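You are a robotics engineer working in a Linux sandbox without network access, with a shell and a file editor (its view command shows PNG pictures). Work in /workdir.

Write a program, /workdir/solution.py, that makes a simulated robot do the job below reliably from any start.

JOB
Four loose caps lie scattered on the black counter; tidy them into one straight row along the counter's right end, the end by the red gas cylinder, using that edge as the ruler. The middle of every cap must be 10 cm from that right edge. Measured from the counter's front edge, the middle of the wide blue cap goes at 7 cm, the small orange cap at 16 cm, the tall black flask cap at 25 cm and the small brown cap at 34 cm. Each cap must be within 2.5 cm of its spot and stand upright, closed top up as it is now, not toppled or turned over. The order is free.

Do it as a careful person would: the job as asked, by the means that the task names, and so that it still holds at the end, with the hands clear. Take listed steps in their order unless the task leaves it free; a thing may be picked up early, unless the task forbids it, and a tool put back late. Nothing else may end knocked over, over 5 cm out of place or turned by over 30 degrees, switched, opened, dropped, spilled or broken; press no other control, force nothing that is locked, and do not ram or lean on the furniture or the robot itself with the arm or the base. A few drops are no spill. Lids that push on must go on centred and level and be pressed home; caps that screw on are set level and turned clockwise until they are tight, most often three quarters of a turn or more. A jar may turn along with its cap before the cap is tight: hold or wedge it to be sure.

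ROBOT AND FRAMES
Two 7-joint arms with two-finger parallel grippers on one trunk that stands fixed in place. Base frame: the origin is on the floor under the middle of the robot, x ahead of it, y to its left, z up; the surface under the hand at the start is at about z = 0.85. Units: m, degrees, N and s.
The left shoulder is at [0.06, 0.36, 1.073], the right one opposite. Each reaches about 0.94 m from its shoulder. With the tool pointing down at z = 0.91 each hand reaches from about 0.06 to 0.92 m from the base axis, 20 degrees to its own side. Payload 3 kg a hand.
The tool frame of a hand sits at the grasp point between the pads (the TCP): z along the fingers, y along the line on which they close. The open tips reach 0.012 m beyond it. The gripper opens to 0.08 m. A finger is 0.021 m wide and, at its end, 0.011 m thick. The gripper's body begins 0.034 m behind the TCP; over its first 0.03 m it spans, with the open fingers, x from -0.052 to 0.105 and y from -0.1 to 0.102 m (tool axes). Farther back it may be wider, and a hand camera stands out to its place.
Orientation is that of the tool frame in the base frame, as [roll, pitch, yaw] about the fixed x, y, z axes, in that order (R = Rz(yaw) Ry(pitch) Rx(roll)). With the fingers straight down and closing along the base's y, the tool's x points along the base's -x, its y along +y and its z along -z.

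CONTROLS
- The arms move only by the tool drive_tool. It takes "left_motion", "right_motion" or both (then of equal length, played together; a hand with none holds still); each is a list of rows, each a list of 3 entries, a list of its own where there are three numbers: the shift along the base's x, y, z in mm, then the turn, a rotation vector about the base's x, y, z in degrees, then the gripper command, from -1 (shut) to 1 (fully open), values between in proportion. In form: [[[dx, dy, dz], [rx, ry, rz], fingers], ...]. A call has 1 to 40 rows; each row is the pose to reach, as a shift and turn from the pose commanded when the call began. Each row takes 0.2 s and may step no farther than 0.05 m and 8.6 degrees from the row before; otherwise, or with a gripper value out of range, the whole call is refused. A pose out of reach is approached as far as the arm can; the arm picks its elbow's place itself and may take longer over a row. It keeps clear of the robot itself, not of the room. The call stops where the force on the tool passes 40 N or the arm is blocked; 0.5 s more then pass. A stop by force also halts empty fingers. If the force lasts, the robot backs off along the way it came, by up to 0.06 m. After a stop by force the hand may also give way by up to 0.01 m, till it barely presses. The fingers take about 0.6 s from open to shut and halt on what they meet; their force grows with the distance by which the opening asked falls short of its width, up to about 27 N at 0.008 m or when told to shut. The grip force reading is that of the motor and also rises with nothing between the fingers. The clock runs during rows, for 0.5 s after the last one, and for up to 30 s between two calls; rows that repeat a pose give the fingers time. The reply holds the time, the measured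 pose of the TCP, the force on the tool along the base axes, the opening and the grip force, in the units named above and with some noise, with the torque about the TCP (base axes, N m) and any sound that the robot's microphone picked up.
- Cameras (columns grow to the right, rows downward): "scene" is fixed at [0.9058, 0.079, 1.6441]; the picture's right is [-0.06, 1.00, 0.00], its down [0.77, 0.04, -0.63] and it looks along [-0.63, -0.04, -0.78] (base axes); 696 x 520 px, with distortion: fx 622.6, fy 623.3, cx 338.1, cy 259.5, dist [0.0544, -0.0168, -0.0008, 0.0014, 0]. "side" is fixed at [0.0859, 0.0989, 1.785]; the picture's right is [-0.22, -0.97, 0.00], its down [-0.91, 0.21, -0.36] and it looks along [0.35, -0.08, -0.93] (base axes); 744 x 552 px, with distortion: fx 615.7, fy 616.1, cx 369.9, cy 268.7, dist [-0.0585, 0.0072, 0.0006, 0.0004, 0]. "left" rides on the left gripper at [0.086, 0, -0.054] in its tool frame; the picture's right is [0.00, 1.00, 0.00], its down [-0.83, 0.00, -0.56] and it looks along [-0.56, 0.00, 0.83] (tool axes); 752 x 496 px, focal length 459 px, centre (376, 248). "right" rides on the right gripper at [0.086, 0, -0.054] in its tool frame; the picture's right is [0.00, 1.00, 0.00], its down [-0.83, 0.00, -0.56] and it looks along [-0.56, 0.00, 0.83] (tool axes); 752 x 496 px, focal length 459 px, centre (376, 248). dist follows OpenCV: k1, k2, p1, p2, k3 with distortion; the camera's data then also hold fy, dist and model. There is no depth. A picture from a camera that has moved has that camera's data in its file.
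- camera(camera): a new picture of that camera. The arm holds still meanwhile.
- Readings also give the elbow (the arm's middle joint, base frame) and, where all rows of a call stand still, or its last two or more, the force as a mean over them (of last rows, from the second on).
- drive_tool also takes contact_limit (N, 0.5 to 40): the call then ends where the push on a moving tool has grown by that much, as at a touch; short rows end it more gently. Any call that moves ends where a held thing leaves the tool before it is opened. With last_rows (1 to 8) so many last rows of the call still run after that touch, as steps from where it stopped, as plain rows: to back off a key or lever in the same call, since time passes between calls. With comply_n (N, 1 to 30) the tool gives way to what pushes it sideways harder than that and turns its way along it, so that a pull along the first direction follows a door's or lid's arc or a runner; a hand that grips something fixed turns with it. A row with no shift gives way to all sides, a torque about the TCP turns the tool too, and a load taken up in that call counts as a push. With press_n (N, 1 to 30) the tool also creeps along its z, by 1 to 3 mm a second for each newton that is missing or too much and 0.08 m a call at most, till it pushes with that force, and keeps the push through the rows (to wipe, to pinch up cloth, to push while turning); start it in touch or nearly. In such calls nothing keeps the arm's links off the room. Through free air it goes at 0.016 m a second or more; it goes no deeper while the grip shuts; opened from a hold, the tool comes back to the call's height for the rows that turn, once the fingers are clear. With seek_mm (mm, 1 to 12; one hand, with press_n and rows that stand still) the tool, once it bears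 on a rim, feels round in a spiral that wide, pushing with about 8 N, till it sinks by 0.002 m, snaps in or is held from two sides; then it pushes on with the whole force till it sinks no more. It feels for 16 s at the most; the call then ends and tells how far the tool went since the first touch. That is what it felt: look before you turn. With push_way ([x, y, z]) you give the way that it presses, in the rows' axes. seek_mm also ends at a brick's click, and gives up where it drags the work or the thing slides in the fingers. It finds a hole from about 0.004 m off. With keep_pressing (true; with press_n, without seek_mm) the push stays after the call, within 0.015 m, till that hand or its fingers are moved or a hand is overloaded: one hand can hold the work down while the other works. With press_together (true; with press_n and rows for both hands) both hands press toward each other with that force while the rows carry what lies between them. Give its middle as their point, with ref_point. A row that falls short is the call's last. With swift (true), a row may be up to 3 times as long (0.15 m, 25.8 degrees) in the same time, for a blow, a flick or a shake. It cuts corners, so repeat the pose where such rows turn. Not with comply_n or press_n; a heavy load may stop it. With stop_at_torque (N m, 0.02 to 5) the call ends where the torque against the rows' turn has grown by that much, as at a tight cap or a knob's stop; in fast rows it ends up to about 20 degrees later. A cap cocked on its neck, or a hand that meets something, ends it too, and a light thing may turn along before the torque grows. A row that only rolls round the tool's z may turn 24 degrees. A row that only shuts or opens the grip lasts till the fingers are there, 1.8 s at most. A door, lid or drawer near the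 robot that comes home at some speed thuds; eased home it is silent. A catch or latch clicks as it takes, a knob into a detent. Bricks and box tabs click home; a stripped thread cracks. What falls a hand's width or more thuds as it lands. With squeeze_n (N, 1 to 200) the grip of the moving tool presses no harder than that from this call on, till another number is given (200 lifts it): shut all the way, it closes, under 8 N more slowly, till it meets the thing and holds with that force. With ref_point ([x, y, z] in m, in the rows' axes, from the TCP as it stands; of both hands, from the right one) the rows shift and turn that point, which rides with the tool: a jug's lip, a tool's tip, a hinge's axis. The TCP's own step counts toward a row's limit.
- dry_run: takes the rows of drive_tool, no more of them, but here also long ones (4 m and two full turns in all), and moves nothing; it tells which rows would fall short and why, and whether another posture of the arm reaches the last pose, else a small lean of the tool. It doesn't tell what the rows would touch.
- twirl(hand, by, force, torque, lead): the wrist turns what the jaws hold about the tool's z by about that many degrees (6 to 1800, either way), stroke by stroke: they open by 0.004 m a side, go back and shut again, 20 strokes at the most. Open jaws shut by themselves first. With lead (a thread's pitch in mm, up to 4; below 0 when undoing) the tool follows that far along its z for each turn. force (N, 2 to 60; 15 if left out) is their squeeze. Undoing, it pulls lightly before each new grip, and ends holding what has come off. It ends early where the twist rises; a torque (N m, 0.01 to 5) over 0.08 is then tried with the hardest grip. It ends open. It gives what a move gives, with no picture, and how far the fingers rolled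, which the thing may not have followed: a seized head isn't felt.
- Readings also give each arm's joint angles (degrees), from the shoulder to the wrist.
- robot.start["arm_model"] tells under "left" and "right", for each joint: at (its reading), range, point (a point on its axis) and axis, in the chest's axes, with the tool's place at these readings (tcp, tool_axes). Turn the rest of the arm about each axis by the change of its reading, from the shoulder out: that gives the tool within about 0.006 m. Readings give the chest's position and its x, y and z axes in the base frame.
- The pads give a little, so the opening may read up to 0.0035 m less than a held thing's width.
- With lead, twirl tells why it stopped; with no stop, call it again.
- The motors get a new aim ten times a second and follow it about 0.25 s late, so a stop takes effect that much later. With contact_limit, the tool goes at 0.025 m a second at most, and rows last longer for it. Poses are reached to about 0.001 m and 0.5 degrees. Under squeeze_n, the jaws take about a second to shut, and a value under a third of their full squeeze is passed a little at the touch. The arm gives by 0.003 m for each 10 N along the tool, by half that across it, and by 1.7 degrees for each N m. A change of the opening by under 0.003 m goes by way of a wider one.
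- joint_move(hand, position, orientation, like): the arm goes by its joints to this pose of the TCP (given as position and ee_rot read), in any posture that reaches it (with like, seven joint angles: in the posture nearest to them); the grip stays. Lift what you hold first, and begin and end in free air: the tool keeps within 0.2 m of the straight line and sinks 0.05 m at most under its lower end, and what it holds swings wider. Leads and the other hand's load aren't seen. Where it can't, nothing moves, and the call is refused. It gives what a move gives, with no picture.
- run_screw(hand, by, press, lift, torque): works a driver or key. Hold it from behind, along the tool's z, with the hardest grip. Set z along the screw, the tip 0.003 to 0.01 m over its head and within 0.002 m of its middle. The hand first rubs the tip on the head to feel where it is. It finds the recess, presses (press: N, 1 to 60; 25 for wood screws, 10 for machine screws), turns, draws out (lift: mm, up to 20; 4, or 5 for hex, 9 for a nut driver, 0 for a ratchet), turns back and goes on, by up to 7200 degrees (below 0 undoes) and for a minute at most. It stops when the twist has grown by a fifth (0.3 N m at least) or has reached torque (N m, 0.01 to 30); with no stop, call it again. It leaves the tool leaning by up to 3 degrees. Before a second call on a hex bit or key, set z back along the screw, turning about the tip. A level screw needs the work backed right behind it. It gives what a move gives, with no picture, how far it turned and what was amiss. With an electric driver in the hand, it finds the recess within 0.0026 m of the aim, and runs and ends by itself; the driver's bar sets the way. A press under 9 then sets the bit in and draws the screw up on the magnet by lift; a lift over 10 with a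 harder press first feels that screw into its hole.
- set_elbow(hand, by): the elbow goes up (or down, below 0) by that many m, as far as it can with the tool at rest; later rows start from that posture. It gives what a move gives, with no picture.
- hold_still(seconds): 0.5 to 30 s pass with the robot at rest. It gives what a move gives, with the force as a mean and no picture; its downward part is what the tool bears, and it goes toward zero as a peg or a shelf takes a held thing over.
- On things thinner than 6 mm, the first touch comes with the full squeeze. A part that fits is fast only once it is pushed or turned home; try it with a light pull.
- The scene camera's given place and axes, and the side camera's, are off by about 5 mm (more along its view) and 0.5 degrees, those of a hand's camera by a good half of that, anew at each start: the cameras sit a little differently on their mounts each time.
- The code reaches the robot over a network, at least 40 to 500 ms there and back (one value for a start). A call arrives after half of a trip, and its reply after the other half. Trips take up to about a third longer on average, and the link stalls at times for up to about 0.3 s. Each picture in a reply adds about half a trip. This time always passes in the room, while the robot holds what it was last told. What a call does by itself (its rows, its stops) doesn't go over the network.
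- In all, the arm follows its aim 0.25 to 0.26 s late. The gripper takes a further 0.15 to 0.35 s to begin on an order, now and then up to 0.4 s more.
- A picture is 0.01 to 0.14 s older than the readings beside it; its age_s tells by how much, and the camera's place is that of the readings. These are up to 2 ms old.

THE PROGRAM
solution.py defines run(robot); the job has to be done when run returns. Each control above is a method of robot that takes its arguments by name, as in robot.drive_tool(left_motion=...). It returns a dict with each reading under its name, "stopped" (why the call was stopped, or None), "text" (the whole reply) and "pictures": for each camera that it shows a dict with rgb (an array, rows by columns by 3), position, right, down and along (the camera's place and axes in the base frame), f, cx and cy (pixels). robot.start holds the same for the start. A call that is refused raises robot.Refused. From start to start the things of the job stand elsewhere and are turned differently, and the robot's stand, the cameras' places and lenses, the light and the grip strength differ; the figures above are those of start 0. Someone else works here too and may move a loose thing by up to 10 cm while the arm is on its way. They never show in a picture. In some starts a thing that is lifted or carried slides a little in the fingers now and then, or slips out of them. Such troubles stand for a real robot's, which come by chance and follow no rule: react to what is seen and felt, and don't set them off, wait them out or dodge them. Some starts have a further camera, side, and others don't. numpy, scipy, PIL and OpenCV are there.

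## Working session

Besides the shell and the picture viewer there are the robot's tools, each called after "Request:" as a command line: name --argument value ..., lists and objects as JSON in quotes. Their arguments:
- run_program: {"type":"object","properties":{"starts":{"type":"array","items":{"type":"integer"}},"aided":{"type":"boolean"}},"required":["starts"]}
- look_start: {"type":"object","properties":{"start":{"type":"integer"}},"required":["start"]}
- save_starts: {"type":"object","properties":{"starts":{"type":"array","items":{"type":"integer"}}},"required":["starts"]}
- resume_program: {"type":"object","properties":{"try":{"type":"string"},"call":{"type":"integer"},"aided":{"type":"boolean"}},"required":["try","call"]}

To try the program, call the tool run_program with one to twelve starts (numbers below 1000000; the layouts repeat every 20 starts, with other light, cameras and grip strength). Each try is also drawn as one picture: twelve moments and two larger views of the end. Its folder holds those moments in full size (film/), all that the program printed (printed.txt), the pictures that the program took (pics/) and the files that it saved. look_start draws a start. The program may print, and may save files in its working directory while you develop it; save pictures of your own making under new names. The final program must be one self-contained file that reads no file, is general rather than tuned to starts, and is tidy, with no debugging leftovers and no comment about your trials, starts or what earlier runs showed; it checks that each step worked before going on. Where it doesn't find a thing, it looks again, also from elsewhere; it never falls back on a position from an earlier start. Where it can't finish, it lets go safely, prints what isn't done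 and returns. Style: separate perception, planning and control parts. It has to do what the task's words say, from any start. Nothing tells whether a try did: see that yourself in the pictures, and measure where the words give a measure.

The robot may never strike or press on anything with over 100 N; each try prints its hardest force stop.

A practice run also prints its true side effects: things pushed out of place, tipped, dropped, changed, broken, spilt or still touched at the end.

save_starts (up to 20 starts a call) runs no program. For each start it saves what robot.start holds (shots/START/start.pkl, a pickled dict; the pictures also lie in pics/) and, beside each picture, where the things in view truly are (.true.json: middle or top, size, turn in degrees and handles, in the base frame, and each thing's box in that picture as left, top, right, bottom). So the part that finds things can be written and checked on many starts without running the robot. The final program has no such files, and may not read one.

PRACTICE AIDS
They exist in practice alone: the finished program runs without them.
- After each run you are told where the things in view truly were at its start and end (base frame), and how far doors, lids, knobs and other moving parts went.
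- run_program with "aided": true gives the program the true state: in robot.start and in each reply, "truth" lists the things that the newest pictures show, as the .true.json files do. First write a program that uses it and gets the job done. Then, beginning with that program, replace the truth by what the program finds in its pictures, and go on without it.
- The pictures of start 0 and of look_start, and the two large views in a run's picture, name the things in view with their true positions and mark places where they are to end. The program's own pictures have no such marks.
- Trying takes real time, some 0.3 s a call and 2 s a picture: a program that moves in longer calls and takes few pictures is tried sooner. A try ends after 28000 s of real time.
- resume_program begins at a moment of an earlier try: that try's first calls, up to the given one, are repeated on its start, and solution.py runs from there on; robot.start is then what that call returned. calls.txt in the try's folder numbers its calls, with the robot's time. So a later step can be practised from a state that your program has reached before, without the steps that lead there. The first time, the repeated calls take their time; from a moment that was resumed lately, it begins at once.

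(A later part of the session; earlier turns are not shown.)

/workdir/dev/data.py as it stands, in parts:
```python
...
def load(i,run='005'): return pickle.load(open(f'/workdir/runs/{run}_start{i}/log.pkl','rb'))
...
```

View /workdir/runs/006_start0/film.png

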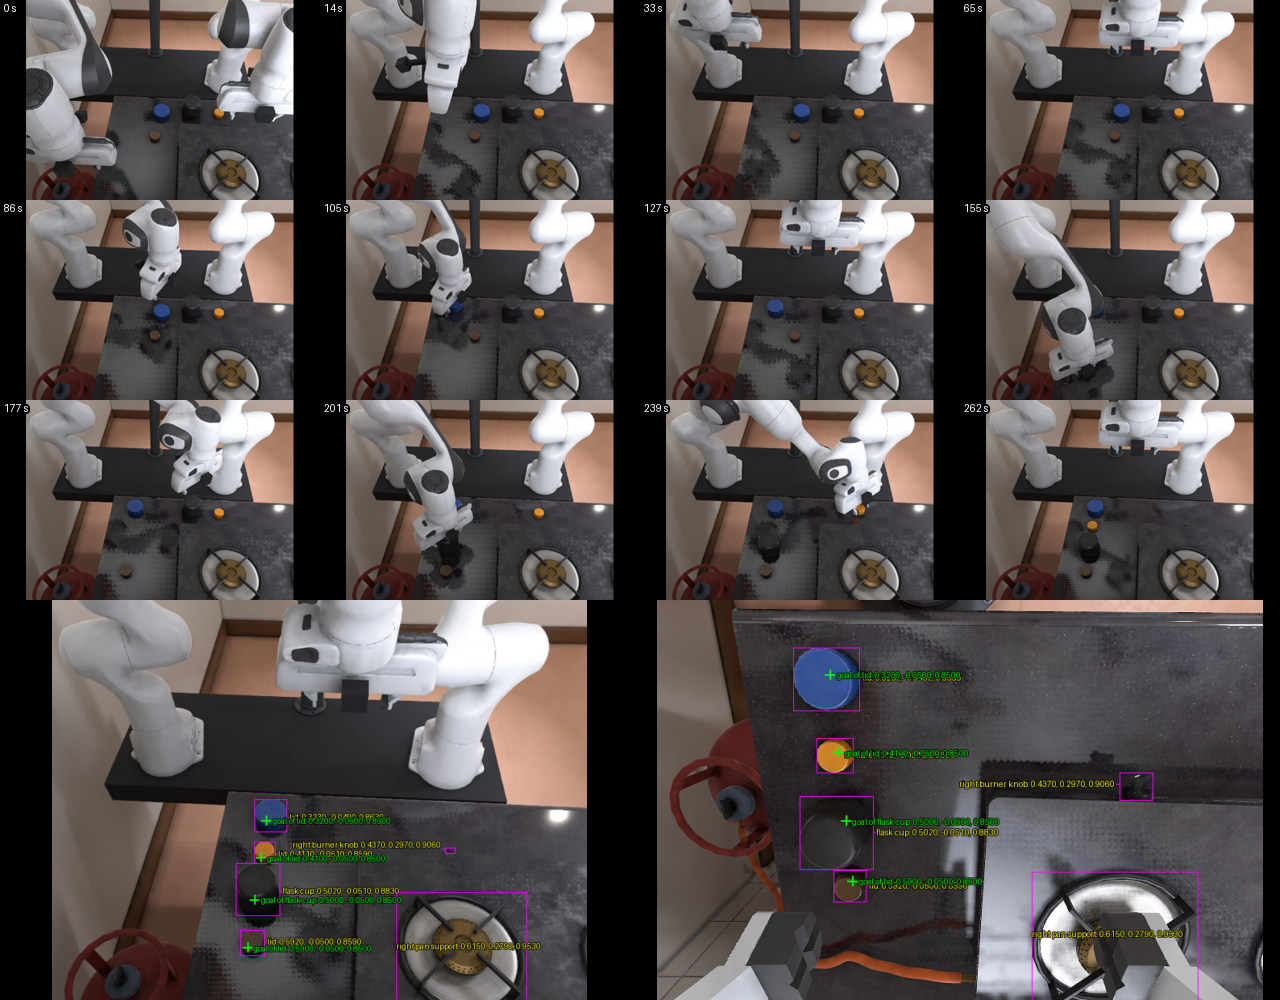

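Request:
run_program --starts '[2,3,4,5,12,13,14,15,16,17,18,19]' --aided true

```text
start 2: the program ran to its end; ended at 254 s after 95 calls; force stops 0; side effects: none; picture: runs/007_start2/film.png
truly, at the start (base frame, m): lid middle [0.5, -0.01, 0.859], turned -90.0 degrees; right counter end top [0.5, -0.07, 0.85], turned -90.0 degrees; flask cup middle [0.37, 0.13, 0.883], turned -90.0 degrees; lid middle [0.38, 0.24, 0.859], turned -90.0 degrees; lid middle [0.39, 0.01, 0.863], turned -90.0 degrees; right pan support middle [0.665, 0.229, 0.953], turned -92.0 degrees; gas stove middle [0.659, 0.356, 0.906], turned -92.0 degrees; right burner knob middle [0.487, 0.247, 0.906], turned to 0.0 degrees (shut 0.0, open 165.0); left pan support middle [0.673, 0.499, 0.953], turned -92.0 degrees
truly, at the end (base frame, m): lid middle [0.641, -0.1, 0.859], turned -91.0 degrees; right counter end top [0.5, -0.07, 0.85], turned -90.0 degrees; flask cup middle [0.551, -0.1, 0.883], turned -90.0 degrees; lid middle [0.459, -0.1, 0.859], turned -90.0 degrees; lid middle [0.371, -0.101, 0.863], turned -91.0 degrees; right burner knob middle [0.487, 0.247, 0.906], turned to 0.0 degrees (shut 0.0, open 165.0); right pan support middle [0.665, 0.229, 0.953], turned -92.0 degrees; left burner knob middle [0.495, 0.516, 0.906], turned to 0.0 degrees (shut 0.0, open 165.0)
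truly, parts that move: right burner knob turns from 0 (shut) to 165 (open) degrees: 0 at the start, 0 to 0 on the way, 0 at the end; gas regulator switch turns from 0 (shut) to 90 (open) degrees: 90 at the start, 90 to 90 on the way, 90 at the end; left burner knob turns from 0 (shut) to 165 (open) degrees: 0 at the start, 0 to 0 on the way, 0 at the end
done: all four caps stand in the row

start 3: the program ran to its end; ended at 241 s after 97 calls; force stops 0; side effects: none; picture: runs/007_start3/film.png
truly, at the start (base frame, m): lid middle [0.5, -0.01, 0.859], turned -90.0 degrees; right counter end top [0.5, -0.07, 0.85], turned -90.0 degrees; flask cup middle [0.37, 0.13, 0.883], turned -90.0 degrees; lid middle [0.38, 0.24, 0.859], turned -90.0 degrees; lid middle [0.39, 0.01, 0.863], turned -90.0 degrees; right pan support middle [0.665, 0.229, 0.953], turned -92.0 degrees; right burner knob middle [0.487, 0.247, 0.906], turned to 0.0 degrees (shut 0.0, open 165.0); gas stove middle [0.659, 0.356, 0.906], turned -92.0 degrees; left pan support middle [0.673, 0.499, 0.953], turned -92.0 degrees; gas hose middle [0.779, -0.239, 0.743]
truly, at the end (base frame, m): lid middle [0.639, -0.101, 0.859], turned -120.0 degrees; right counter end top [0.5, -0.07, 0.85], turned -90.0 degrees; flask cup middle [0.548, -0.101, 0.883], turned -90.0 degrees; lid middle [0.458, -0.101, 0.859], turned -91.0 degrees; lid middle [0.369, -0.101, 0.863], turned -90.0 degrees; right burner knob middle [0.487, 0.247, 0.906], turned to 0.0 degrees (shut 0.0, open 165.0); right pan support middle [0.665, 0.229, 0.953], turned -92.0 degrees; marble mortar middle [0.453, 0.75, 0.877], turned -90.0 degrees; marble pestle middle [0.485, 0.689, 0.865], turned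 -134.0 degrees
truly, parts that move: right burner knob turns from 0 (shut) to 165 (open) degrees: 0 at the start, 0 to 0 on the way, 0 at the end; right pantry cupboard door turns from 0 (shut) to 108 (open) degrees: 0 at the start, 0 to 0 on the way, 0 at the end
done: all four caps stand in the row

start 4: the program ran to its end; ended at 270 s after 110 calls; force stops 0; side effects: none; picture: runs/007_start4/film.png
truly, at the start (base frame, m): lid middle [0.55, -0.06, 0.859], turned -90.0 degrees; right counter end top [0.55, -0.12, 0.85], turned -90.0 degrees; flask cup middle [0.42, 0.08, 0.883], turned -90.0 degrees; lid middle [0.43, 0.19, 0.859], turned -90.0 degrees; lid middle [0.44, -0.04, 0.863], turned -90.0 degrees; right burner knob middle [0.537, 0.197, 0.906], turned to 0.0 degrees (shut 0.0, open 165.0); right pan support middle [0.715, 0.179, 0.953], turned -92.0 degrees; gas stove middle [0.709, 0.305, 0.906], turned -92.0 degrees; left pan support middle [0.723, 0.449, 0.953], turned -92.0 degrees
truly, at the end (base frame, m): lid middle [0.687, -0.151, 0.859], turned -90.0 degrees; right counter end top [0.55, -0.12, 0.85], turned -90.0 degrees; flask cup middle [0.599, -0.149, 0.883], turned -105.0 degrees; lid middle [0.506, -0.151, 0.859], turned -92.0 degrees; lid middle [0.419, -0.151, 0.863], turned -90.0 degrees; right burner knob middle [0.537, 0.197, 0.906], turned to 0.0 degrees (shut 0.0, open 165.0); right pan support middle [0.715, 0.179, 0.953], turned -92.0 degrees
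truly, parts that move: right burner knob turns from 0 (shut) to 165 (open) degrees: 0 at the start, 0 to 0 on the way, 0 at the end; left burner knob turns from 0 (shut) to 165 (open) degrees: 0 at the start, 0 to 0 on the way, 0 at the end; gas regulator switch turns from 0 (shut) to 90 (open) degrees: 90 at the start, 90 to 90 on the way, 90 at the end
the black cap didn't get to its place
done: all four caps stand in the row

start 5: the program ran to its end; ended at 270 s after 95 calls; force stops 0; side effects: none; picture: runs/007_start5/film.png
truly, at the start (base frame, m): lid middle [0.55, -0.01, 0.859], turned -90.0 degrees; right counter end top [0.55, -0.07, 0.85], turned -90.0 degrees; flask cup middle [0.42, 0.13, 0.883], turned -90.0 degrees; lid middle [0.43, 0.24, 0.859], turned -90.0 degrees; lid middle [0.44, 0.01, 0.863], turned -90.0 degrees; right burner knob middle [0.537, 0.247, 0.906], turned to 0.0 degrees (shut 0.0, open 165.0); right pan support middle [0.715, 0.229, 0.953], turned -92.0 degrees; gas stove middle [0.709, 0.355, 0.906], turned -92.0 degrees; left burner knob middle [0.545, 0.516, 0.906], turned to 0.0 degrees (shut 0.0, open 165.0); left pan support middle [0.723, 0.499, 0.953], turned -92.0 degrees; gas hose middle [0.829, -0.239, 0.743]
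truly, at the end (base frame, m): lid middle [0.695, -0.1, 0.859], turned -91.0 degrees; right counter end top [0.55, -0.07, 0.85], turned -90.0 degrees; flask cup middle [0.605, -0.1, 0.883], turned -90.0 degrees; lid middle [0.515, -0.1, 0.859], turned -90.0 degrees; lid middle [0.425, -0.1, 0.863], turned -91.0 degrees; right burner knob middle [0.537, 0.247, 0.906], turned to 0.0 degrees (shut 0.0, open 165.0); right pan support middle [0.715, 0.229, 0.953], turned -92.0 degrees; left burner knob middle [0.545, 0.516, 0.906], turned to 0.0 degrees (shut 0.0, open 165.0)
truly, parts that move: right burner knob turns from 0 (shut) to 165 (open) degrees: 0 at the start, 0 to 0 on the way, 0 at the end; left burner knob turns from 0 (shut) to 165 (open) degrees: 0 at the start, 0 to 0 on the way, 0 at the end; right pantry cupboard door turns from 0 (shut) to 108 (open) degrees: 0 at the start, 0 to 0 on the way, 0 at the end; gas regulator switch turns from 0 (shut) to 90 (open) degrees: 90 at the start, 90 to 90 on the way, 90 at the end
done: all four caps stand in the row

start 12: the program ran to its end; ended at 264 s after 94 calls; force stops 0; side effects: none; picture: runs/007_start12/film.png
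truly, at the start (base frame, m): lid middle [0.45, -0.01, 0.859], turned -90.0 degrees; right counter end top [0.45, -0.07, 0.85], turned -90.0 degrees; flask cup middle [0.32, 0.13, 0.883], turned -90.0 degrees; lid middle [0.33, 0.24, 0.859], turned -90.0 degrees; lid middle [0.34, 0.01, 0.863], turned -90.0 degrees; right pan support middle [0.615, 0.229, 0.953], turned -92.0 degrees; right burner knob middle [0.437, 0.247, 0.906], turned to 0.0 degrees (shut 0.0, open 165.0); gas stove middle [0.609, 0.356, 0.906], turned -92.0 degrees; left pan support middle [0.623, 0.499, 0.953], turned -92.0 degrees; gas hose middle [0.729, -0.239, 0.743]; left burner knob middle [0.445, 0.516, 0.906], turned to 0.0 degrees (shut 0.0, open 165.0)
truly, at the end (base frame, m): lid middle [0.594, -0.097, 0.859], turned -90.0 degrees; right counter end top [0.45, -0.07, 0.85], turned -90.0 degrees; flask cup middle [0.503, -0.098, 0.883], turned -90.0 degrees; lid middle [0.412, -0.098, 0.859], turned -91.0 degrees; lid middle [0.322, -0.099, 0.863], turned -90.0 degrees; right burner knob middle [0.437, 0.247, 0.906], turned to 0.0 degrees (shut 0.0, open 165.0); left burner knob middle [0.445, 0.516, 0.906], turned to 0.0 degrees (shut 0.0, open 165.0); right pan support middle [0.615, 0.229, 0.953], turned -92.0 degrees
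truly, parts that move: right burner knob turns from 0 (shut) to 165 (open) degrees: 0 at the start, 0 to 0 on the way, 0 at the end; left burner knob turns from 0 (shut) to 165 (open) degrees: 0 at the start, 0 to 0 on the way, 0 at the end; gas regulator switch turns from 0 (shut) to 90 (open) degrees: 90 at the start, 90 to 90 on the way, 90 at the end
done: all four caps stand in the row

start 13: the program ran to its end; ended at 724 s after 316 calls; force stops 0; side effects: none; picture: runs/007_start13/film.png
truly, at the start (base frame, m): lid middle [0.5, -0.01, 0.859], turned -90.0 degrees; right counter end top [0.5, -0.07, 0.85], turned -90.0 degrees; flask cup middle [0.37, 0.13, 0.883], turned -90.0 degrees; lid middle [0.38, 0.24, 0.859], turned -90.0 degrees; lid middle [0.39, 0.01, 0.863], turned -90.0 degrees; right pan support middle [0.665, 0.229, 0.953], turned -92.0 degrees; right burner knob middle [0.487, 0.247, 0.906], turned to 0.0 degrees (shut 0.0, open 165.0); gas stove middle [0.659, 0.356, 0.906], turned -92.0 degrees; left pan support middle [0.673, 0.499, 0.953], turned -92.0 degrees; left burner knob middle [0.495, 0.516, 0.906], turned to 0.0 degrees (shut 0.0, open 165.0)
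truly, at the end (base frame, m): lid middle [0.639, -0.1, 0.859], turned -90.0 degrees; right counter end top [0.5, -0.07, 0.85], turned -90.0 degrees; flask cup middle [0.549, -0.1, 0.883], turned -90.0 degrees; lid middle [0.415, 0.065, 0.87], turned 39.0 degrees; lid middle [0.37, -0.098, 0.863], turned -90.0 degrees; right pan support middle [0.665, 0.229, 0.953], turned -92.0 degrees; right burner knob middle [0.487, 0.247, 0.906], turned to 0.0 degrees (shut 0.0, open 165.0); left burner knob middle [0.495, 0.516, 0.906], turned to 0.0 degrees (shut 0.0, open 165.0)
truly, parts that move: right burner knob turns from 0 (shut) to 165 (open) degrees: 0 at the start, 0 to 0 on the way, 0 at the end; left burner knob turns from 0 (shut) to 165 (open) degrees: 0 at the start, 0 to 0 on the way, 0 at the end; right pantry cupboard door turns from 0 (shut) to 108 (open) degrees: 0 at the start, 0 to 0 on the way, 0 at the end
the orange cap didn't get to its place
the orange cap or its neighbours aren't where they were; looking again
the orange cap or its neighbours aren't where they were; looking again
the orange cap or its neighbours aren't where they were; looking again
the orange cap or its neighbours aren't where they were; looking again
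the orange cap or its neighbours aren't where they were; looking again
the orange cap or its neighbours aren't where they were; looking again
the orange cap or its neighbours aren't where they were; looking again
the orange cap or its neighbours aren't where they were; looking again
the orange cap or its neighbours aren't where they were; looking again
the orange cap or its neighbours aren't where they were; looking again
the orange cap or its neighbours aren't where they were; looking again
the orange cap or its neighbours aren't where they were; looking again
the orange cap or its neighbours aren't where they were; looking again
the orange cap or its neighbours aren't where they were; looking again
the orange cap or its neighbours aren't where they were; looking again
the orange cap or its neighbours aren't where they were; looking again
the orange cap or its neighbours aren't where they were; looking again
the orange cap or its neighbours aren't where they were; looking again
the orange cap or its neighbours aren't where they were; looking again
the orange cap or its neighbours aren't where they were; looking again
stopped: too many attempts
not done: the orange cap isn't known to stand at its place

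start 14: the program ran to its end; ended at 274 s after 115 calls; force stops 0; side effects: none; picture: runs/007_start14/film.png
truly, at the start (base frame, m): lid middle [0.5, 0.04, 0.859], turned -90.0 degrees; right counter end top [0.5, -0.02, 0.85], turned -90.0 degrees; flask cup middle [0.37, 0.18, 0.883], turned -90.0 degrees; lid middle [0.38, 0.29, 0.859], turned -90.0 degrees; lid middle [0.39, 0.06, 0.863], turned -90.0 degrees; right pan support middle [0.665, 0.279, 0.953], turned -92.0 degrees; right burner knob middle [0.487, 0.297, 0.906], turned to 0.0 degrees (shut 0.0, open 165.0); gas stove middle [0.659, 0.406, 0.906], turned -92.0 degrees; left pan support middle [0.673, 0.549, 0.953], turned -92.0 degrees; left burner knob middle [0.495, 0.567, 0.906], turned to 0.0 degrees (shut 0.0, open 165.0); gas hose middle [0.779, -0.188, 0.743]
truly, at the end (base frame, m): lid middle [0.64, -0.047, 0.859], turned -100.0 degrees; right counter end top [0.5, -0.02, 0.85], turned -90.0 degrees; flask cup middle [0.549, -0.047, 0.883], turned -89.0 degrees; lid middle [0.457, -0.049, 0.859], turned -90.0 degrees; lid middle [0.369, -0.048, 0.863], turned -91.0 degrees; right burner knob middle [0.487, 0.297, 0.906], turned to 0.0 degrees (shut 0.0, open 165.0); right pan support middle [0.665, 0.279, 0.953], turned -92.0 degrees; left burner knob middle [0.495, 0.567, 0.906], turned to 0.0 degrees (shut 0.0, open 165.0)
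truly, parts that move: right burner knob turns from 0 (shut) to 165 (open) degrees: 0 at the start, 0 to 0 on the way, 0 at the end; left burner knob turns from 0 (shut) to 165 (open) degrees: 0 at the start, 0 to 0 on the way, 0 at the end; gas regulator switch turns from 0 (shut) to 90 (open) degrees: 90 at the start, 90 to 90 on the way, 90 at the end
the black cap didn't get to its place
done: all four caps stand in the row

start 15: the program ran to its end; ended at 286 s after 115 calls; force stops 1, the hardest at 40 N; side effects: none; picture: runs/007_start15/film.png
truly, at the start (base frame, m): lid middle [0.45, 0.04, 0.859], turned -90.0 degrees; right counter end top [0.45, -0.02, 0.85], turned -90.0 degrees; flask cup middle [0.32, 0.18, 0.883], turned -90.0 degrees; lid middle [0.33, 0.29, 0.859], turned -90.0 degrees; lid middle [0.34, 0.06, 0.863], turned -90.0 degrees; right burner knob middle [0.437, 0.297, 0.906], turned to 0.0 degrees (shut 0.0, open 165.0); right pan support middle [0.615, 0.279, 0.953], turned -92.0 degrees; gas stove middle [0.609, 0.406, 0.906], turned -92.0 degrees; left pan support middle [0.623, 0.549, 0.953], turned -92.0 degrees; gas hose middle [0.729, -0.188, 0.743]
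truly, at the end (base frame, m): lid middle [0.591, -0.052, 0.859], turned -110.0 degrees; right counter end top [0.45, -0.02, 0.85], turned -90.0 degrees; flask cup middle [0.501, -0.049, 0.883], turned -89.0 degrees; lid middle [0.41, -0.05, 0.859], turned -90.0 degrees; lid middle [0.32, -0.05, 0.863], turned -90.0 degrees; right burner knob middle [0.437, 0.297, 0.906], turned to 0.0 degrees (shut 0.0, open 165.0); right pan support middle [0.615, 0.279, 0.953], turned -92.0 degrees
truly, parts that move: right burner knob turns from 0 (shut) to 165 (open) degrees: 0 at the start, 0 to 0 on the way, 0 at the end; left burner knob turns from 0 (shut) to 165 (open) degrees: 0 at the start, 0 to 0 on the way, 0 at the end; right pantry cupboard door turns from 0 (shut) to 108 (open) degrees: 0 at the start, 0 to 0 on the way, 0 at the end; gas regulator switch turns from 0 (shut) to 90 (open) degrees: 90 at the start, 90 to 90 on the way, 90 at the end
the black cap didn't get to its place
done: all four caps stand in the row

start 16: the program ran to its end; ended at 268 s after 112 calls; force stops 0; side effects: none; picture: runs/007_start16/film.png
truly, at the start (base frame, m): lid middle [0.45, -0.01, 0.859], turned -90.0 degrees; right counter end top [0.45, -0.07, 0.85], turned -90.0 degrees; flask cup middle [0.32, 0.13, 0.883], turned -90.0 degrees; lid middle [0.33, 0.24, 0.859], turned -90.0 degrees; lid middle [0.34, 0.01, 0.863], turned -90.0 degrees; right pan support middle [0.615, 0.229, 0.953], turned -92.0 degrees; right burner knob middle [0.437, 0.247, 0.906], turned to 0.0 degrees (shut 0.0, open 165.0); gas stove middle [0.609, 0.356, 0.906], turned -92.0 degrees; left pan support middle [0.623, 0.499, 0.953], turned -92.0 degrees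; left burner knob middle [0.445, 0.516, 0.906], turned to 0.0 degrees (shut 0.0, open 165.0); gas hose middle [0.729, -0.239, 0.743]
truly, at the end (base frame, m): lid middle [0.591, -0.1, 0.859], turned -110.0 degrees; right counter end top [0.45, -0.07, 0.85], turned -90.0 degrees; flask cup middle [0.502, -0.1, 0.883], turned -90.0 degrees; lid middle [0.411, -0.1, 0.859], turned -90.0 degrees; lid middle [0.321, -0.1, 0.863], turned -93.0 degrees; right burner knob middle [0.437, 0.247, 0.906], turned to 0.0 degrees (shut 0.0, open 165.0); left burner knob middle [0.445, 0.516, 0.906], turned to 0.0 degrees (shut 0.0, open 165.0); right pan support middle [0.615, 0.229, 0.953], turned -92.0 degrees; marble pestle middle [0.435, 0.689, 0.865], turned -134.0 degrees
truly, parts that move: right burner knob turns from 0 (shut) to 165 (open) degrees: 0 at the start, 0 to 0 on the way, 0 at the end; left burner knob turns from 0 (shut) to 165 (open) degrees: 0 at the start, 0 to 0 on the way, 0 at the end; right pantry cupboard door turns from 0 (shut) to 108 (open) degrees: 0 at the start, 0 to 0 on the way, 0 at the end; gas regulator switch turns from 0 (shut) to 90 (open) degrees: 90 at the start, 90 to 90 on the way, 90 at the end
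the blue cap didn't get to its place
done: all four caps stand in the row

start 17: the program ran to its end; ended at 257 s after 96 calls; force stops 0; side effects: none; picture: runs/007_start17/film.png
truly, at the start (base frame, m): lid middle [0.45, -0.06, 0.859], turned -90.0 degrees; right counter end top [0.45, -0.12, 0.85], turned -90.0 degrees; flask cup middle [0.32, 0.08, 0.883], turned -90.0 degrees; lid middle [0.33, 0.19, 0.859], turned -90.0 degrees; lid middle [0.34, -0.04, 0.863], turned -90.0 degrees; right pan support middle [0.615, 0.179, 0.953], turned -92.0 degrees; right burner knob middle [0.437, 0.197, 0.906], turned to 0.0 degrees (shut 0.0, open 165.0); gas stove middle [0.609, 0.306, 0.906], turned -92.0 degrees; left pan support middle [0.623, 0.449, 0.953], turned -92.0 degrees
truly, at the end (base frame, m): lid middle [0.592, -0.149, 0.859], turned -90.0 degrees; right counter end top [0.45, -0.12, 0.85], turned -90.0 degrees; flask cup middle [0.502, -0.149, 0.883], turned -90.0 degrees; lid middle [0.412, -0.149, 0.859], turned -91.0 degrees; lid middle [0.322, -0.149, 0.863], turned -91.0 degrees; right burner knob middle [0.437, 0.197, 0.906], turned to 0.0 degrees (shut 0.0, open 165.0); right pan support middle [0.615, 0.179, 0.953], turned -92.0 degrees
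truly, parts that move: right burner knob turns from 0 (shut) to 165 (open) degrees: 0 at the start, 0 to 0 on the way, 0 at the end; left burner knob turns from 0 (shut) to 165 (open) degrees: 0 at the start, 0 to 0 on the way, 0 at the end; gas regulator switch turns from 0 (shut) to 90 (open) degrees: 90 at the start, 90 to 90 on the way, 90 at the end
done: all four caps stand in the row

start 18: the program ran to its end; ended at 251 s after 96 calls; force stops 0; side effects: none; picture: runs/007_start18/film.png
truly, at the start (base frame, m): lid middle [0.55, -0.01, 0.859], turned -90.0 degrees; right counter end top [0.55, -0.07, 0.85], turned -90.0 degrees; flask cup middle [0.42, 0.13, 0.883], turned -90.0 degrees; lid middle [0.43, 0.24, 0.859], turned -90.0 degrees; lid middle [0.44, 0.01, 0.863], turned -90.0 degrees; right burner knob middle [0.537, 0.247, 0.906], turned to 0.0 degrees (shut 0.0, open 165.0); right pan support middle [0.715, 0.229, 0.953], turned -92.0 degrees; gas stove middle [0.709, 0.355, 0.906], turned -92.0 degrees; left pan support middle [0.723, 0.499, 0.953], turned -92.0 degrees; gas hose middle [0.829, -0.239, 0.743]
truly, at the end (base frame, m): lid middle [0.69, -0.102, 0.859], turned -90.0 degrees; right counter end top [0.55, -0.07, 0.85], turned -90.0 degrees; flask cup middle [0.6, -0.103, 0.883], turned -90.0 degrees; lid middle [0.51, -0.102, 0.859], turned -90.0 degrees; lid middle [0.419, -0.1, 0.863], turned -90.0 degrees; right burner knob middle [0.537, 0.247, 0.906], turned to 0.0 degrees (shut 0.0, open 165.0); right pan support middle [0.715, 0.229, 0.953], turned -92.0 degrees
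truly, parts that move: right burner knob turns from 0 (shut) to 165 (open) degrees: 0 at the start, 0 to 0 on the way, 0 at the end; left burner knob turns from 0 (shut) to 165 (open) degrees: 0 at the start, 0 to 0 on the way, 0 at the end; gas regulator switch turns from 0 (shut) to 90 (open) degrees: 90 at the start, 90 to 90 on the way, 90 at the end
done: all four caps stand in the row

start 19: the program ran to its end; ended at 237 s after 93 calls; force stops 0; side effects: none; picture: runs/007_start19/film.png
truly, at the start (base frame, m): lid middle [0.45, 0.04, 0.859], turned -90.0 degrees; right counter end top [0.45, -0.02, 0.85], turned -90.0 degrees; flask cup middle [0.32, 0.18, 0.883], turned -90.0 degrees; lid middle [0.33, 0.29, 0.859], turned -90.0 degrees; lid middle [0.34, 0.06, 0.863], turned -90.0 degrees; right pan support middle [0.615, 0.279, 0.953], turned -92.0 degrees; right burner knob middle [0.437, 0.297, 0.906], turned to 0.0 degrees (shut 0.0, open 165.0); gas stove middle [0.609, 0.406, 0.906], turned -92.0 degrees; gas hose middle [0.729, -0.189, 0.743]; left pan support middle [0.623, 0.549, 0.953], turned -92.0 degrees; left burner knob middle [0.445, 0.566, 0.906], turned to 0.0 degrees (shut 0.0, open 165.0)
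truly, at the end (base frame, m): lid middle [0.592, -0.052, 0.859], turned -110.0 degrees; right counter end top [0.45, -0.02, 0.85], turned -90.0 degrees; flask cup middle [0.501, -0.05, 0.883], turned -90.0 degrees; lid middle [0.411, -0.05, 0.859], turned -90.0 degrees; lid middle [0.321, -0.05, 0.863], turned -90.0 degrees; right burner knob middle [0.437, 0.297, 0.906], turned to 0.0 degrees (shut 0.0, open 165.0); left burner knob middle [0.445, 0.566, 0.906], turned to 0.0 degrees (shut 0.0, open 165.0); right pan support middle [0.615, 0.279, 0.953], turned -92.0 degrees; marble pestle middle [0.435, 0.739, 0.865], turned -134.0 degrees; marble mortar middle [0.403, 0.8, 0.877], turned -90.0 degrees
truly, parts that move: right burner knob turns from 0 (shut) to 165 (open) degrees: 0 at the start, 0 to 0 on the way, 0 at the end; left burner knob turns from 0 (shut) to 165 (open) degrees: 0 at the start, 0 to 0 on the way, 0 at the end; right pantry cupboard door turns from 0 (shut) to 108 (open) degrees: 0 at the start, 0 to 0 on the way, 0 at the end
done: all four caps stand in the row
```

```bash
cd /workdir && grep -v "^hold_still\|^camera\|^# move" runs/007_start13/trace.txt | awk '/choose_step.*orange/{c++} c>=1 && c<3' | cut -c1-330 | head -50; echo ------; grep -v "^hold_still\|^camera\|^# move" runs/007_start15/trace.txt | awk '/choose_step.*black/{c++} c==1' | cut -c1-330; ls runs/007_start13/pics | head -30
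```

```text
# choose_step 0.9s ('orange', [[0.379, 0.24, 0.868, 40.0, -25.0], [0.419, 0.07, 0.868, 40.0, -25.0], [0.459, -0.1, 0.868, 40.0, -25.0]], 0.025, np.float64(4.390967369288344))
drive_tool 12 {} 204.5 [0.3803, 0.2379, 1.0109] [-180.0, 0.2, -139.8] w 0.08 F [-0.1, 0.7, 0.1] j [23.1, 35.2, 48.9, 90.7, -28.2, 66.9, 37.8] 
  truth [([0.639, -0.1, 0.859], 0.018, 0), ([0.549, -0.1, 0.883], 0.066, 0), ([0.38, 0.24, 0.859], 0.018, 0), ([0.37, -0.098, 0.863], 0.026, 0)]
# look_closely 1.4s ('orange', True, array([0.3796, 0.2394]))
drive_tool 7 {} 209.1 [0.3803, 0.2398, 1.0115] [179.8, 24.9, -140.1] w 0.057 F [-0.1, 0.4, 0.2] j [22.1, 23.4, 43.8, 110.2, -44.3, 35.8, 53.2] 
drive_tool 6 {} 210.9 [0.381, 0.2397, 0.9525] [179.9, 25.3, -140.1] w 0.057 F [-0.6, 0.2, 0.2] j [26.7, 28.4, 37.7, 111.0, -52.7, 30.8, 60.2] 
drive_tool 2 {} 213.0 [0.3785, 0.2391, 0.9528] [179.9, 25.3, -140.1] w 0.057 F [0.4, -0.4, 0.4] j [26.7, 28.1, 37.8, 111.4, -52.8, 30.8, 60.5] 
# settle_at 0.0s [-1.1 -0.3]
drive_tool 20 {'contact_limit': 6} 217.6 [0.3791, 0.2393, 0.8692] [179.9, 25.3, -140.2] w 0.057 F [0.1, -0.9, 1.0] j [31.9, 36.9, 30.8, 109.2, -65.2, 26.0, 70.7] 
drive_tool 1 {} 218.8 [0.3791, 0.2393, 0.8693] [179.9, 25.3, -140.2] w 0.0377 F [-0.3, 0.2, 0.4] j [31.9, 36.9, 30.8, 109.2, -65.2, 26.0, 70.7] 
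drive_tool 5 {} 220.4 [0.381, 0.2408, 0.8941] [179.9, 25.3, -140.1] w 0.0377 F [0.0, -0.2, 0.2] j [30.3, 34.5, 33.0, 109.6, -61.5, 27.6, 67.4] 
drive_tool 17 {} 224.4 [0.4199, 0.0694, 0.8962] [179.9, 25.3, -140.2] w 0.0171 F [-0.7, 1.5, 2.9] j [14.3, 17.3, 29.4, 134.8, -63.2, 9.7, 61.7] 
drive_tool 1 {} 225.8 [0.4203, 0.0701, 0.8953] [179.9, 25.3, -140.2] w 0.057 F [0.4, 0.0, 0.0] j [14.5, 17.5, 29.2, 134.6, -63.4, 9.7, 61.9] 
drive_tool 10 {} 228.4 [0.4191, 0.0715, 1.0117] [179.9, 25.4, -140.2] w 0.057 F [0.2, -0.5, -0.2] j [-0.7, -2.1, 50.8, 138.9, -9.1, 17.6, 18.6] 
drive_tool 13 {} 231.6 [0.4296, 0.049, 1.2205] [-179.8, -14.8, -180.0] w 0.08 F [0.3, 0.5, -0.1] j [-3.9, 8.9, 52.5, 88.1, 3.9, 96.4, 48.9] 
  truth [([0.639, -0.1, 0.859], 0.018, 0), ([0.549, -0.1, 0.883], 0.066, 0), ([0.415, 0.065, 0.87], 0.018, 90), ([0.37, -0.098, 0.863], 0.026, 0)]
drive_tool 19 {} 239.2 [0.5189, -0.03, 1.2019] [179.7, -9.8, -90.0] w 0.08 F [0.5, -0.4, -0.5] j [-16.6, 9.0, 59.8, 91.9, -14.7, 90.6, -45.8] 
  truth [([0.639, -0.1, 0.859], 0.018, 0), ([0.549, -0.1, 0.883], 0.066, 0), ([0.415, 0.065, 0.87], 0.018, 90), ([0.37, -0.098, 0.863], 0.026, 0)]
drive_tool 19 {} 246.4 [0.5684, 0.0203, 1.2018] [180.0, -9.8, 0.1] w 0.08 F [0.8, 0.6, -1.0] j [-22.0, 21.4, 73.0, 89.5, -28.4, 78.3, -127.1] 
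  truth [([0.639, -0.1, 0.859], 0.018, 0), ([0.549, -0.1, 0.883], 0.066, 0), ([0.415, 0.065, 0.87], 0.018, 90), ([0.37, -0.098, 0.863], 0.026, 0)]
# locate_caps 5.4s {'blue': array([ 0.3691, -0.0978]), 'black': array([ 0.5488, -0.1   ]), 'brown': array([ 0.6383, -0.0999]), 'orange': array([0.4088, 0.0667])}
dry_run every row is in reach
# choose_step 0.7s ('orange', [[0.409, 0.067, 0.867, 240.0, 16.0], [0.434, -0.017, 0.867, 205.0, 16.0], [0.459, -0.1, 0.867, 170.0, 16.0]], 0.025, np.float64(3.1321264418936314))
drive_tool 13 {} 253.3 [0.4091, 0.0667, 1.0116] [-180.0, 0.0, 59.9] w 0.08 F [-0.2, 0.4, -1.2] j [-27.4, 30.2, 84.8, 120.5, -34.7, 61.4, -164.9] 
  truth [([0.639, -0.1, 0.859], 0.018, 0), ([0.549, -0.1, 0.883], 0.066, 0), ([0.415, 0.065, 0.87], 0.018, 90), ([0.37, -0.098, 0.863], 0.026, 0)]
# look_closely 1.2s ('orange', False, array([0.4088, 0.0667]))
drive_tool 16 {} 259.6 [0.4156, 0.0593, 1.0762] [179.8, -4.4, -14.9] w 0.08 F [-0.1, 0.3, -0.4] j [-42.6, 8.0, 95.8, 118.7, -13.8, 61.3, -105.3] 
drive_tool 15 {} 263.2 [0.4239, 0.0544, 1.1672] [180.0, -10.8, -118.1] w 0.08 F [0.5, -0.6, -0.9] j [-59.9, -22.0, 97.2, 95.6, 17.1, 91.8, -27.0] 
drive_tool 15 {} 266.8 [0.4297, 0.05, 1.2209] [179.9, -14.9, -179.9] w 0.08 F [0.0, -0.6, -0.1] j [-68.3, -29.5, 91.0, 85.7, 36.0, 106.8, 25.8] 
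  truth [([0.639, -0.1, 0.859], 0.018, 0), ([0.549, -0.1, 0.883], 0.066, 0), ([0.415, 0.065, 0.87], 0.018, 90), ([0.37, -0.098, 0.863], 0.026, 0)]
drive_tool 19 {} 274.5 [0.5194, -0.0308, 1.2017] [179.9, -9.8, -89.9] w 0.08 F [-0.1, 0.2, 0.0] j [-73.6, -15.3, 102.9, 92.6, 6.4, 88.8, -61.3] 
  truth [([0.639, -0.1, 0.859], 0.018, 0), ([0.549, -0.1, 0.883], 0.066, 0), ([0.415, 0.065, 0.87], 0.018, 90), ([0.37, -0.098, 0.863], 0.026, 0)]
# locate_caps 4.0s {'blue': array([ 0.369 , -0.0977]), 'black': array([ 0.5483, -0.1002]), 'brown': array([ 0.6381, -0.0996]), 'orange': array([0.4128, 0.0676])}
dry_run every row is in reach
------
# choose_step 1.6s ('black', [[0.321, 0.18, 0.897, 40.0, 0.0], [0.386, 0.085, 0.897, 40.0, 0.0], [0.501, -0.05, 0.897, 40.0, 0.0]], 0.037000000000000005, np.float64(1.8021121662716124))
drive_tool 10 {} 170.4 [0.3203, 0.1814, 1.011] [-179.9, -0.3, -139.9] w 0.08 F [1.1, 0.7, 0.1] j [29.6, 15.4, 37.1, 111.1, -11.0, 57.3, 31.6] 
  truth [([0.591, -0.052, 0.859], 0.018, 0), ([0.32, 0.18, 0.883], 0.066, 0), ([0.33, 0.29, 0.859], 0.018, 0), ([0.32, -0.05, 0.863], 0.026, 0)]
# look_closely 1.6s ('black', True, array([0.3201, 0.1794]))
drive_tool 3 {} 174.8 [0.3196, 0.1806, 1.0102] [-179.9, -0.3, -139.9] w 0.08 F [0.0, 0.0, 0.3] j [29.6, 15.3, 37.1, 111.4, -10.9, 57.1, 31.7] 
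drive_tool 6 {} 176.8 [0.3192, 0.179, 0.9511] [-179.9, -0.3, -139.9] w 0.08 F [-0.9, -0.7, 0.0] j [29.4, 20.6, 36.9, 114.6, -15.9, 50.2, 34.9] 
drive_tool 2 {} 179.1 [0.3216, 0.1794, 0.9512] [-179.9, -0.3, -139.9] w 0.08 F [0.4, -0.3, 0.0] j [29.4, 20.8, 36.8, 114.3, -16.0, 50.3, 34.8] 
# settle_at 0.0s [ 1.5 -0. ]
drive_tool 14 {'contact_limit': 6} 182.6 [0.3208, 0.1799, 0.8966] [-179.9, -0.3, -140.0] w 0.08 F [-0.3, -0.3, 0.2] j [31.9, 26.3, 33.7, 115.4, -20.5, 44.5, 37.8] 
drive_tool 1 {} 184.4 [0.321, 0.1798, 0.8964] [-179.8, 0.0, -140.0] w 0.0714 F [-0.2, 0.5, -0.2] j [32.0, 26.2, 33.6, 115.6, -20.8, 44.1, 38.1] 
drive_tool 6 {} 186.9 [0.3206, 0.1804, 0.9333] [-179.8, 0.1, -139.9] w 0.0663 F [0.5, -0.3, -0.9] j [30.6, 22.3, 35.5, 115.0, -17.6, 47.9, 36.0] 
drive_tool 15 {'contact_limit': 4} 188.4 [0.3209, 0.1789, 0.9225] [-179.7, 0.1, -140.0] w 0.0663 F [1.3, 0.1, 0.9] j [31.0, 23.2, 34.9, 115.5, -18.5, 46.6, 36.5] stopped in row 4 (right hand): the force on the tool changed by as much as was asked; the 
drive_tool 13 {'contact_limit': 4} 189.6 [0.3208, 0.1788, 0.9225] [-179.9, 0.3, -140.0] w 0.0663 F [0.2, -0.7, 0.4] j [31.0, 23.1, 34.9, 115.7, -18.4, 46.3, 36.5] stopped in row 2 (right hand): the force on the tool changed by as much as was asked; the 
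drive_tool 1 {} 191.0 [0.321, 0.1787, 0.9225] [179.5, -0.2, -140.0] w 0.0801 F [-0.2, 0.5, -0.8] j [30.5, 23.3, 35.2, 115.6, -17.6, 46.4, 35.8] 
drive_tool 8 {} 193.3 [0.32, 0.1796, 1.0102] [179.6, -0.1, -140.0] w 0.0801 F [-0.3, 0.0, -0.1] j [28.2, 15.2, 38.3, 111.9, -10.7, 56.5, 31.5] 
drive_tool 10 {} 196.0 [0.3792, 0.102, 1.2197] [179.5, -15.1, -179.8] w 0.0801 F [-0.4, 0.8, 0.0] j [20.8, 7.3, 32.5, 87.8, 8.5, 94.6, 53.4] 
  truth [([0.591, -0.052, 0.859], 0.018, 0), ([0.321, 0.18, 0.883], 0.066, 0), ([0.33, 0.29, 0.859], 0.018, 0), ([0.32, -0.05, 0.863], 0.026, 0)]
# locate_caps 2.0s {'blue': array([ 0.3207, -0.0495]), 'orange': array([0.3305, 0.2901]), 'black': array([0.3215, 0.1799]), 'brown': array([ 0.5914, -0.052 ])}
dry_run every row is in reach
000_left.json
000_left.png
000_right.json
000_right.png
000_scene.json
000_scene.png
000_side.json
000_side.png
005_right.json
005_right.png
009_right.json
009_right.png
013_right.json
013_right.png
019_right.json
019_right.png
022_right.json
022_right.png
026_right.json
026_right.png
031_right.json
031_right.png
051_right.json
051_right.png
056_right.json
056_right.png
075_right.json
075_right.png
080_right.json
080_right.png
```

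```bash
cd /workdir && grep -n -B3 -A3 "40 N\|passed\|force on the tool [^c]" runs/007_start15/trace.txt | cut -c1-300 | head -30; for s in 4 14 16; do echo "== $s"; grep -B3 -A8 "left the" runs/007_start$s/trace.txt | grep -v "^hold_still\|^camera\|^# move" | cut -c1-250; done; python3 - <<'EOF'
import pickle,glob
s=pickle.load(open('shots/0/start.pkl','rb'))
for j in s['arm_model']['right']['joints'] if 'joints' in s['arm_model']['right'] else s['arm_model']['right'].items(): print(j)
EOF
```

```text
55-# move 0.0s (True, array([ 0.3308,  0.005 ,  0.894 , 60.    ,  0.    ]), 'err mm', array([0.8, 0.5, 0.8]))
56-drive_tool 7 {} 103.4 [0.3201, -0.0497, 0.8942] [179.9, 0.0, -119.9] w 0.0643 F [1.1, -0.2, -0.9] j [20.0, -5.5, 30.9, 155.2, 5.9, 29.7, -14.4] 
57-# move 0.0s (True, array([ 0.321, -0.05 ,  0.894, 60.   ,  0.   ]), 'err mm', array([-0.9,  0.3,  0.2]))
58:drive_tool 13 {'contact_limit': 4} 107.0 [0.3205, -0.0494, 0.8674] [179.9, 0.0, -119.9] w 0.0643 F [-0.9, -0.5, 1.2] j [19.0, 0.0, 31.0, 155.4, 0.3, 24.7, -10.3] stopped in row 13 (right hand): the force on the tool passed its limit at 40 N (the readin
59-drive_tool 1 {} 108.4 [0.3204, -0.0494, 0.8674] [179.9, 0.0, -119.9] w 0.0802 F [-0.3, -0.6, 0.1] j [19.0, 0.0, 31.0, 155.4, 0.3, 24.7, -10.3] 
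60-drive_tool 12 {} 111.6 [0.3198, -0.0487, 1.0078] [179.9, 0.0, -119.9] w 0.0802 F [-0.3, 0.5, -0.2] j [23.4, -22.1, 26.7, 149.5, 12.7, 51.1, -19.7] 
61-# move 0.0s (True, array([ 0.3205, -0.0494,  1.01  , 60.1   ,  0.    ]), 'err mm', array([-0.7,  0.7, -2.2]))
== 4
drive_tool 1 {} 174.1 [0.4209, 0.0802, 0.8969] [179.8, 0.0, -150.0] w 0.0725 F [-1.6, -0.2, -0.6] j [16.4, 21.4, 34.6, 122.7, -18.2, 40.8, 33.1] 
drive_tool 6 {} 176.0 [0.4207, 0.0796, 0.9348] [179.8, 0.0, -150.0] w 0.0725 F [0.4, -0.4, -0.8] j [14.7, 16.9, 36.8, 122.2, -14.0, 44.9, 30.3] 
drive_tool 15 {} 178.3 [0.4631, 0.0222, 0.9315] [179.7, 0.1, -149.9] w 0.0001 F [0.6, 0.2, -0.1] j [9.0, 14.6, 34.9, 125.2, -11.7, 43.2, 21.5] stopped in row 9 (right hand): the held thing left the tool; the commanded pose is now the
drive_tool 1 {} 179.7 [0.4627, 0.022, 0.9314] [180.0, -0.1, -149.9] w 0.0794 F [0.0, 0.9, 0.1] j [9.2, 14.6, 34.8, 125.0, -12.1, 43.6, 21.8] 
drive_tool 8 {} 182.0 [0.4614, 0.0241, 1.0097] [180.0, -0.1, -149.9] w 0.0794 F [-1.1, -1.2, 0.9] j [7.8, 6.4, 36.7, 121.5, -4.8, 53.5, 17.0] 
drive_tool 10 {} 184.7 [0.478, 0.0004, 1.2196] [179.9, -15.0, -179.9] w 0.0794 F [-0.8, 0.3, -0.4] j [6.8, 7.9, 33.2, 86.6, 5.4, 98.2, 40.3] 
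== 14
drive_tool 12 {} 182.4 [0.4343, 0.0849, 0.9346] [179.9, 0.0, -140.3] w 0.0713 F [0.4, 0.4, 0.1] j [16.0, 18.8, 35.1, 119.3, -14.7, 46.1, 20.2] 
drive_tool 17 {} 185.3 [0.5147, -0.008, 0.9355] [179.8, 0.0, -140.1] w 0.0 F [0.7, -0.7, -0.4] j [6.9, 17.0, 31.7, 120.7, -12.2, 45.4, 6.2] stopped in row 12 (right hand): the held thing left the tool; the commanded pose is now th
drive_tool 1 {} 186.6 [0.5141, -0.0075, 0.9357] [179.8, 0.0, -140.1] w 0.0801 F [-0.2, 0.2, -0.4] j [6.9, 17.0, 31.7, 120.7, -12.1, 45.4, 6.2] 
drive_tool 8 {} 188.8 [0.5134, -0.0076, 1.0098] [179.8, 0.0, -140.1] w 0.0801 F [0.1, 0.3, 0.9] j [5.4, 9.7, 33.5, 117.5, -6.3, 54.5, 2.3] 
drive_tool 11 {} 191.7 [0.4306, 0.1023, 1.2176] [-180.0, -14.8, -179.8] w 0.0801 F [0.0, -0.5, -0.8] j [17.9, 16.0, 35.9, 78.2, 2.5, 97.7, 53.3] 
== 16
drive_tool 7 {} 95.2 [0.3303, -0.0455, 0.8936] [-179.9, -0.1, -120.1] w 0.0641 F [-0.7, -0.3, -0.1] j [14.8, -3.9, 35.3, 153.4, 4.3, 29.9, -13.6] 
drive_tool 7 {} 97.5 [0.3214, -0.0996, 0.895] [179.9, 0.2, -120.0] w 0.0002 F [-0.1, 0.4, 0.2] j [16.6, -12.0, 30.9, 161.6, 12.9, 29.2, -24.3] stopped in row 7 (right hand): the held thing left the tool; the commanded pose is now the
drive_tool 1 {} 98.8 [0.3214, -0.0996, 0.895] [179.9, 0.2, -120.0] w 0.08 F [0.1, -1.0, -0.2] j [16.6, -12.0, 30.9, 161.6, 12.9, 29.2, -24.3] 
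drive_tool 10 {} 101.3 [0.3212, -0.099, 1.0106] [179.9, 0.2, -120.0] w 0.08 F [-0.5, -1.2, -0.1] j [20.2, -29.8, 25.1, 155.3, 15.5, 52.9, -27.1] 
drive_tool 14 {} 104.7 [0.3807, 0.0504, 1.2205] [180.0, -15.2, -179.9] w 0.08 F [-0.3, 0.0, 0.1] j [9.8, -0.8, 37.4, 96.0, 11.5, 95.0, 47.0] 
('at', [16.73, 18.3, 4.34, 90.12, -1.43, 71.64, 21.3])
('range', [[-164.0, 164.0], [-99.0, 99.0], [-164.0, 164.0], [6.0, 174.0], [-164.0, 164.0], [-33.0, 179.0], [-209.0, 119.0]])
('point', [[0.06, -0.36, 0.0], [0.06, -0.36, 0.0], [0.155, -0.3314, 0.3], [0.228, -0.303, 0.2742], [0.5925, -0.1631, 0.2315], [0.5925, -0.1631, 0.2315], [0.6745, -0.1311, 0.1245]])
('axis', [[0.0, 0.0, 1.0], [-0.2878, 0.9577, 0.0], [0.3007, 0.0904, 0.9494], [-0.3558, 0.9343, 0.0238], [0.8842, 0.3448, -0.315], [-0.3633, 0.9317, 0.0], [0.0, 0.0, -1.0]])
('slides', [False, False, False, False, False, False, False])
('tcp', [0.6745, -0.1311, 0.0245])
('tool_axes', [[-1.0, 0.0, 0.0], [0.0, 1.0, 0.0], [0.0, 0.0, -1.0]])
```

```bash
cd /workdir && head -c 1500 runs/007_start15/calls.txt; echo; grep -n "40 N" -r runs/007_start15/*.txt | cut -c1-900; ls runs/007_start15
```

```text
1 3.5 s drive_tool
2 6.4 s drive_tool
3 7.7 s hold_still
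4 7.8 s camera
5 12.5 s drive_tool
6 13.7 s hold_still
7 14.1 s camera
8 18.8 s drive_tool
9 19.9 s hold_still
10 20.1 s camera
11 24.6 s drive_tool
12 28.8 s drive_tool
13 30.0 s hold_still
14 30.2 s camera
15 34.0 s drive_tool
16 35.2 s hold_still
17 35.5 s camera
18 62.1 s drive_tool
19 63.3 s hold_still
20 63.6 s camera
21 78.7 s dry_run
22 82.2 s drive_tool
23 83.4 s hold_still
24 83.6 s camera
25 86.6 s drive_tool
26 88.5 s drive_tool
27 89.7 s hold_still
28 90.8 s drive_tool
29 95.6 s drive_tool
30 97.3 s drive_tool
31 99.2 s drive_tool
32 101.3 s drive_tool
33 103.4 s drive_tool
34 107.0 s drive_tool
35 108.4 s drive_tool
36 111.6 s drive_tool
37 115.1 s drive_tool
38 116.3 s hold_still
39 116.5 s camera
40 125.5 s dry_run
41 128.6 s drive_tool
42 130.0 s hold_still
43 130.2 s camera
44 133.7 s drive_tool
45 135.6 s drive_tool
46 136.8 s hold_still
47 141.7 s drive_tool
48 143.5 s drive_tool
49 145.3 s drive_tool
50 148.0 s drive_tool
51 150.7 s drive_tool
52 154.0 s drive_tool
53 155.3 s drive_tool
54 158.5 s drive_tool
55 161.9 s drive_tool
56 163.2 s hold_still
57 163.4 s camera
58 167.7 s dry_run
59 170.4 s drive_tool
60 171.6 s hold_still
61 171.8 s camera
62 174.8 s drive_tool
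63 176.8 s drive_tool
64 178.0 s hold_still
65 179.1 s drive_tool
66 182.6 s drive_tool
67 184.4 s drive_tool
68 186.9 s drive_tool
69 188.4 s drive_tool
70 189.6 s drive_tool
71 191.0 s drive_tool
72 193.3 s drive_tool
73 196.0 s dr
runs/007_start15/trace.txt:58:drive_tool 13 {'contact_limit': 4} 107.0 [0.3205, -0.0494, 0.8674] [179.9, 0.0, -119.9] w 0.0643 F [-0.9, -0.5, 1.2] j [19.0, 0.0, 31.0, 155.4, 0.3, 24.7, -10.3] stopped in row 13 (right hand): the force on the tool passed its limit at 40 N (the readin
calls.txt
film
film.png
pics
printed.txt
solution.py
trace.txt
```

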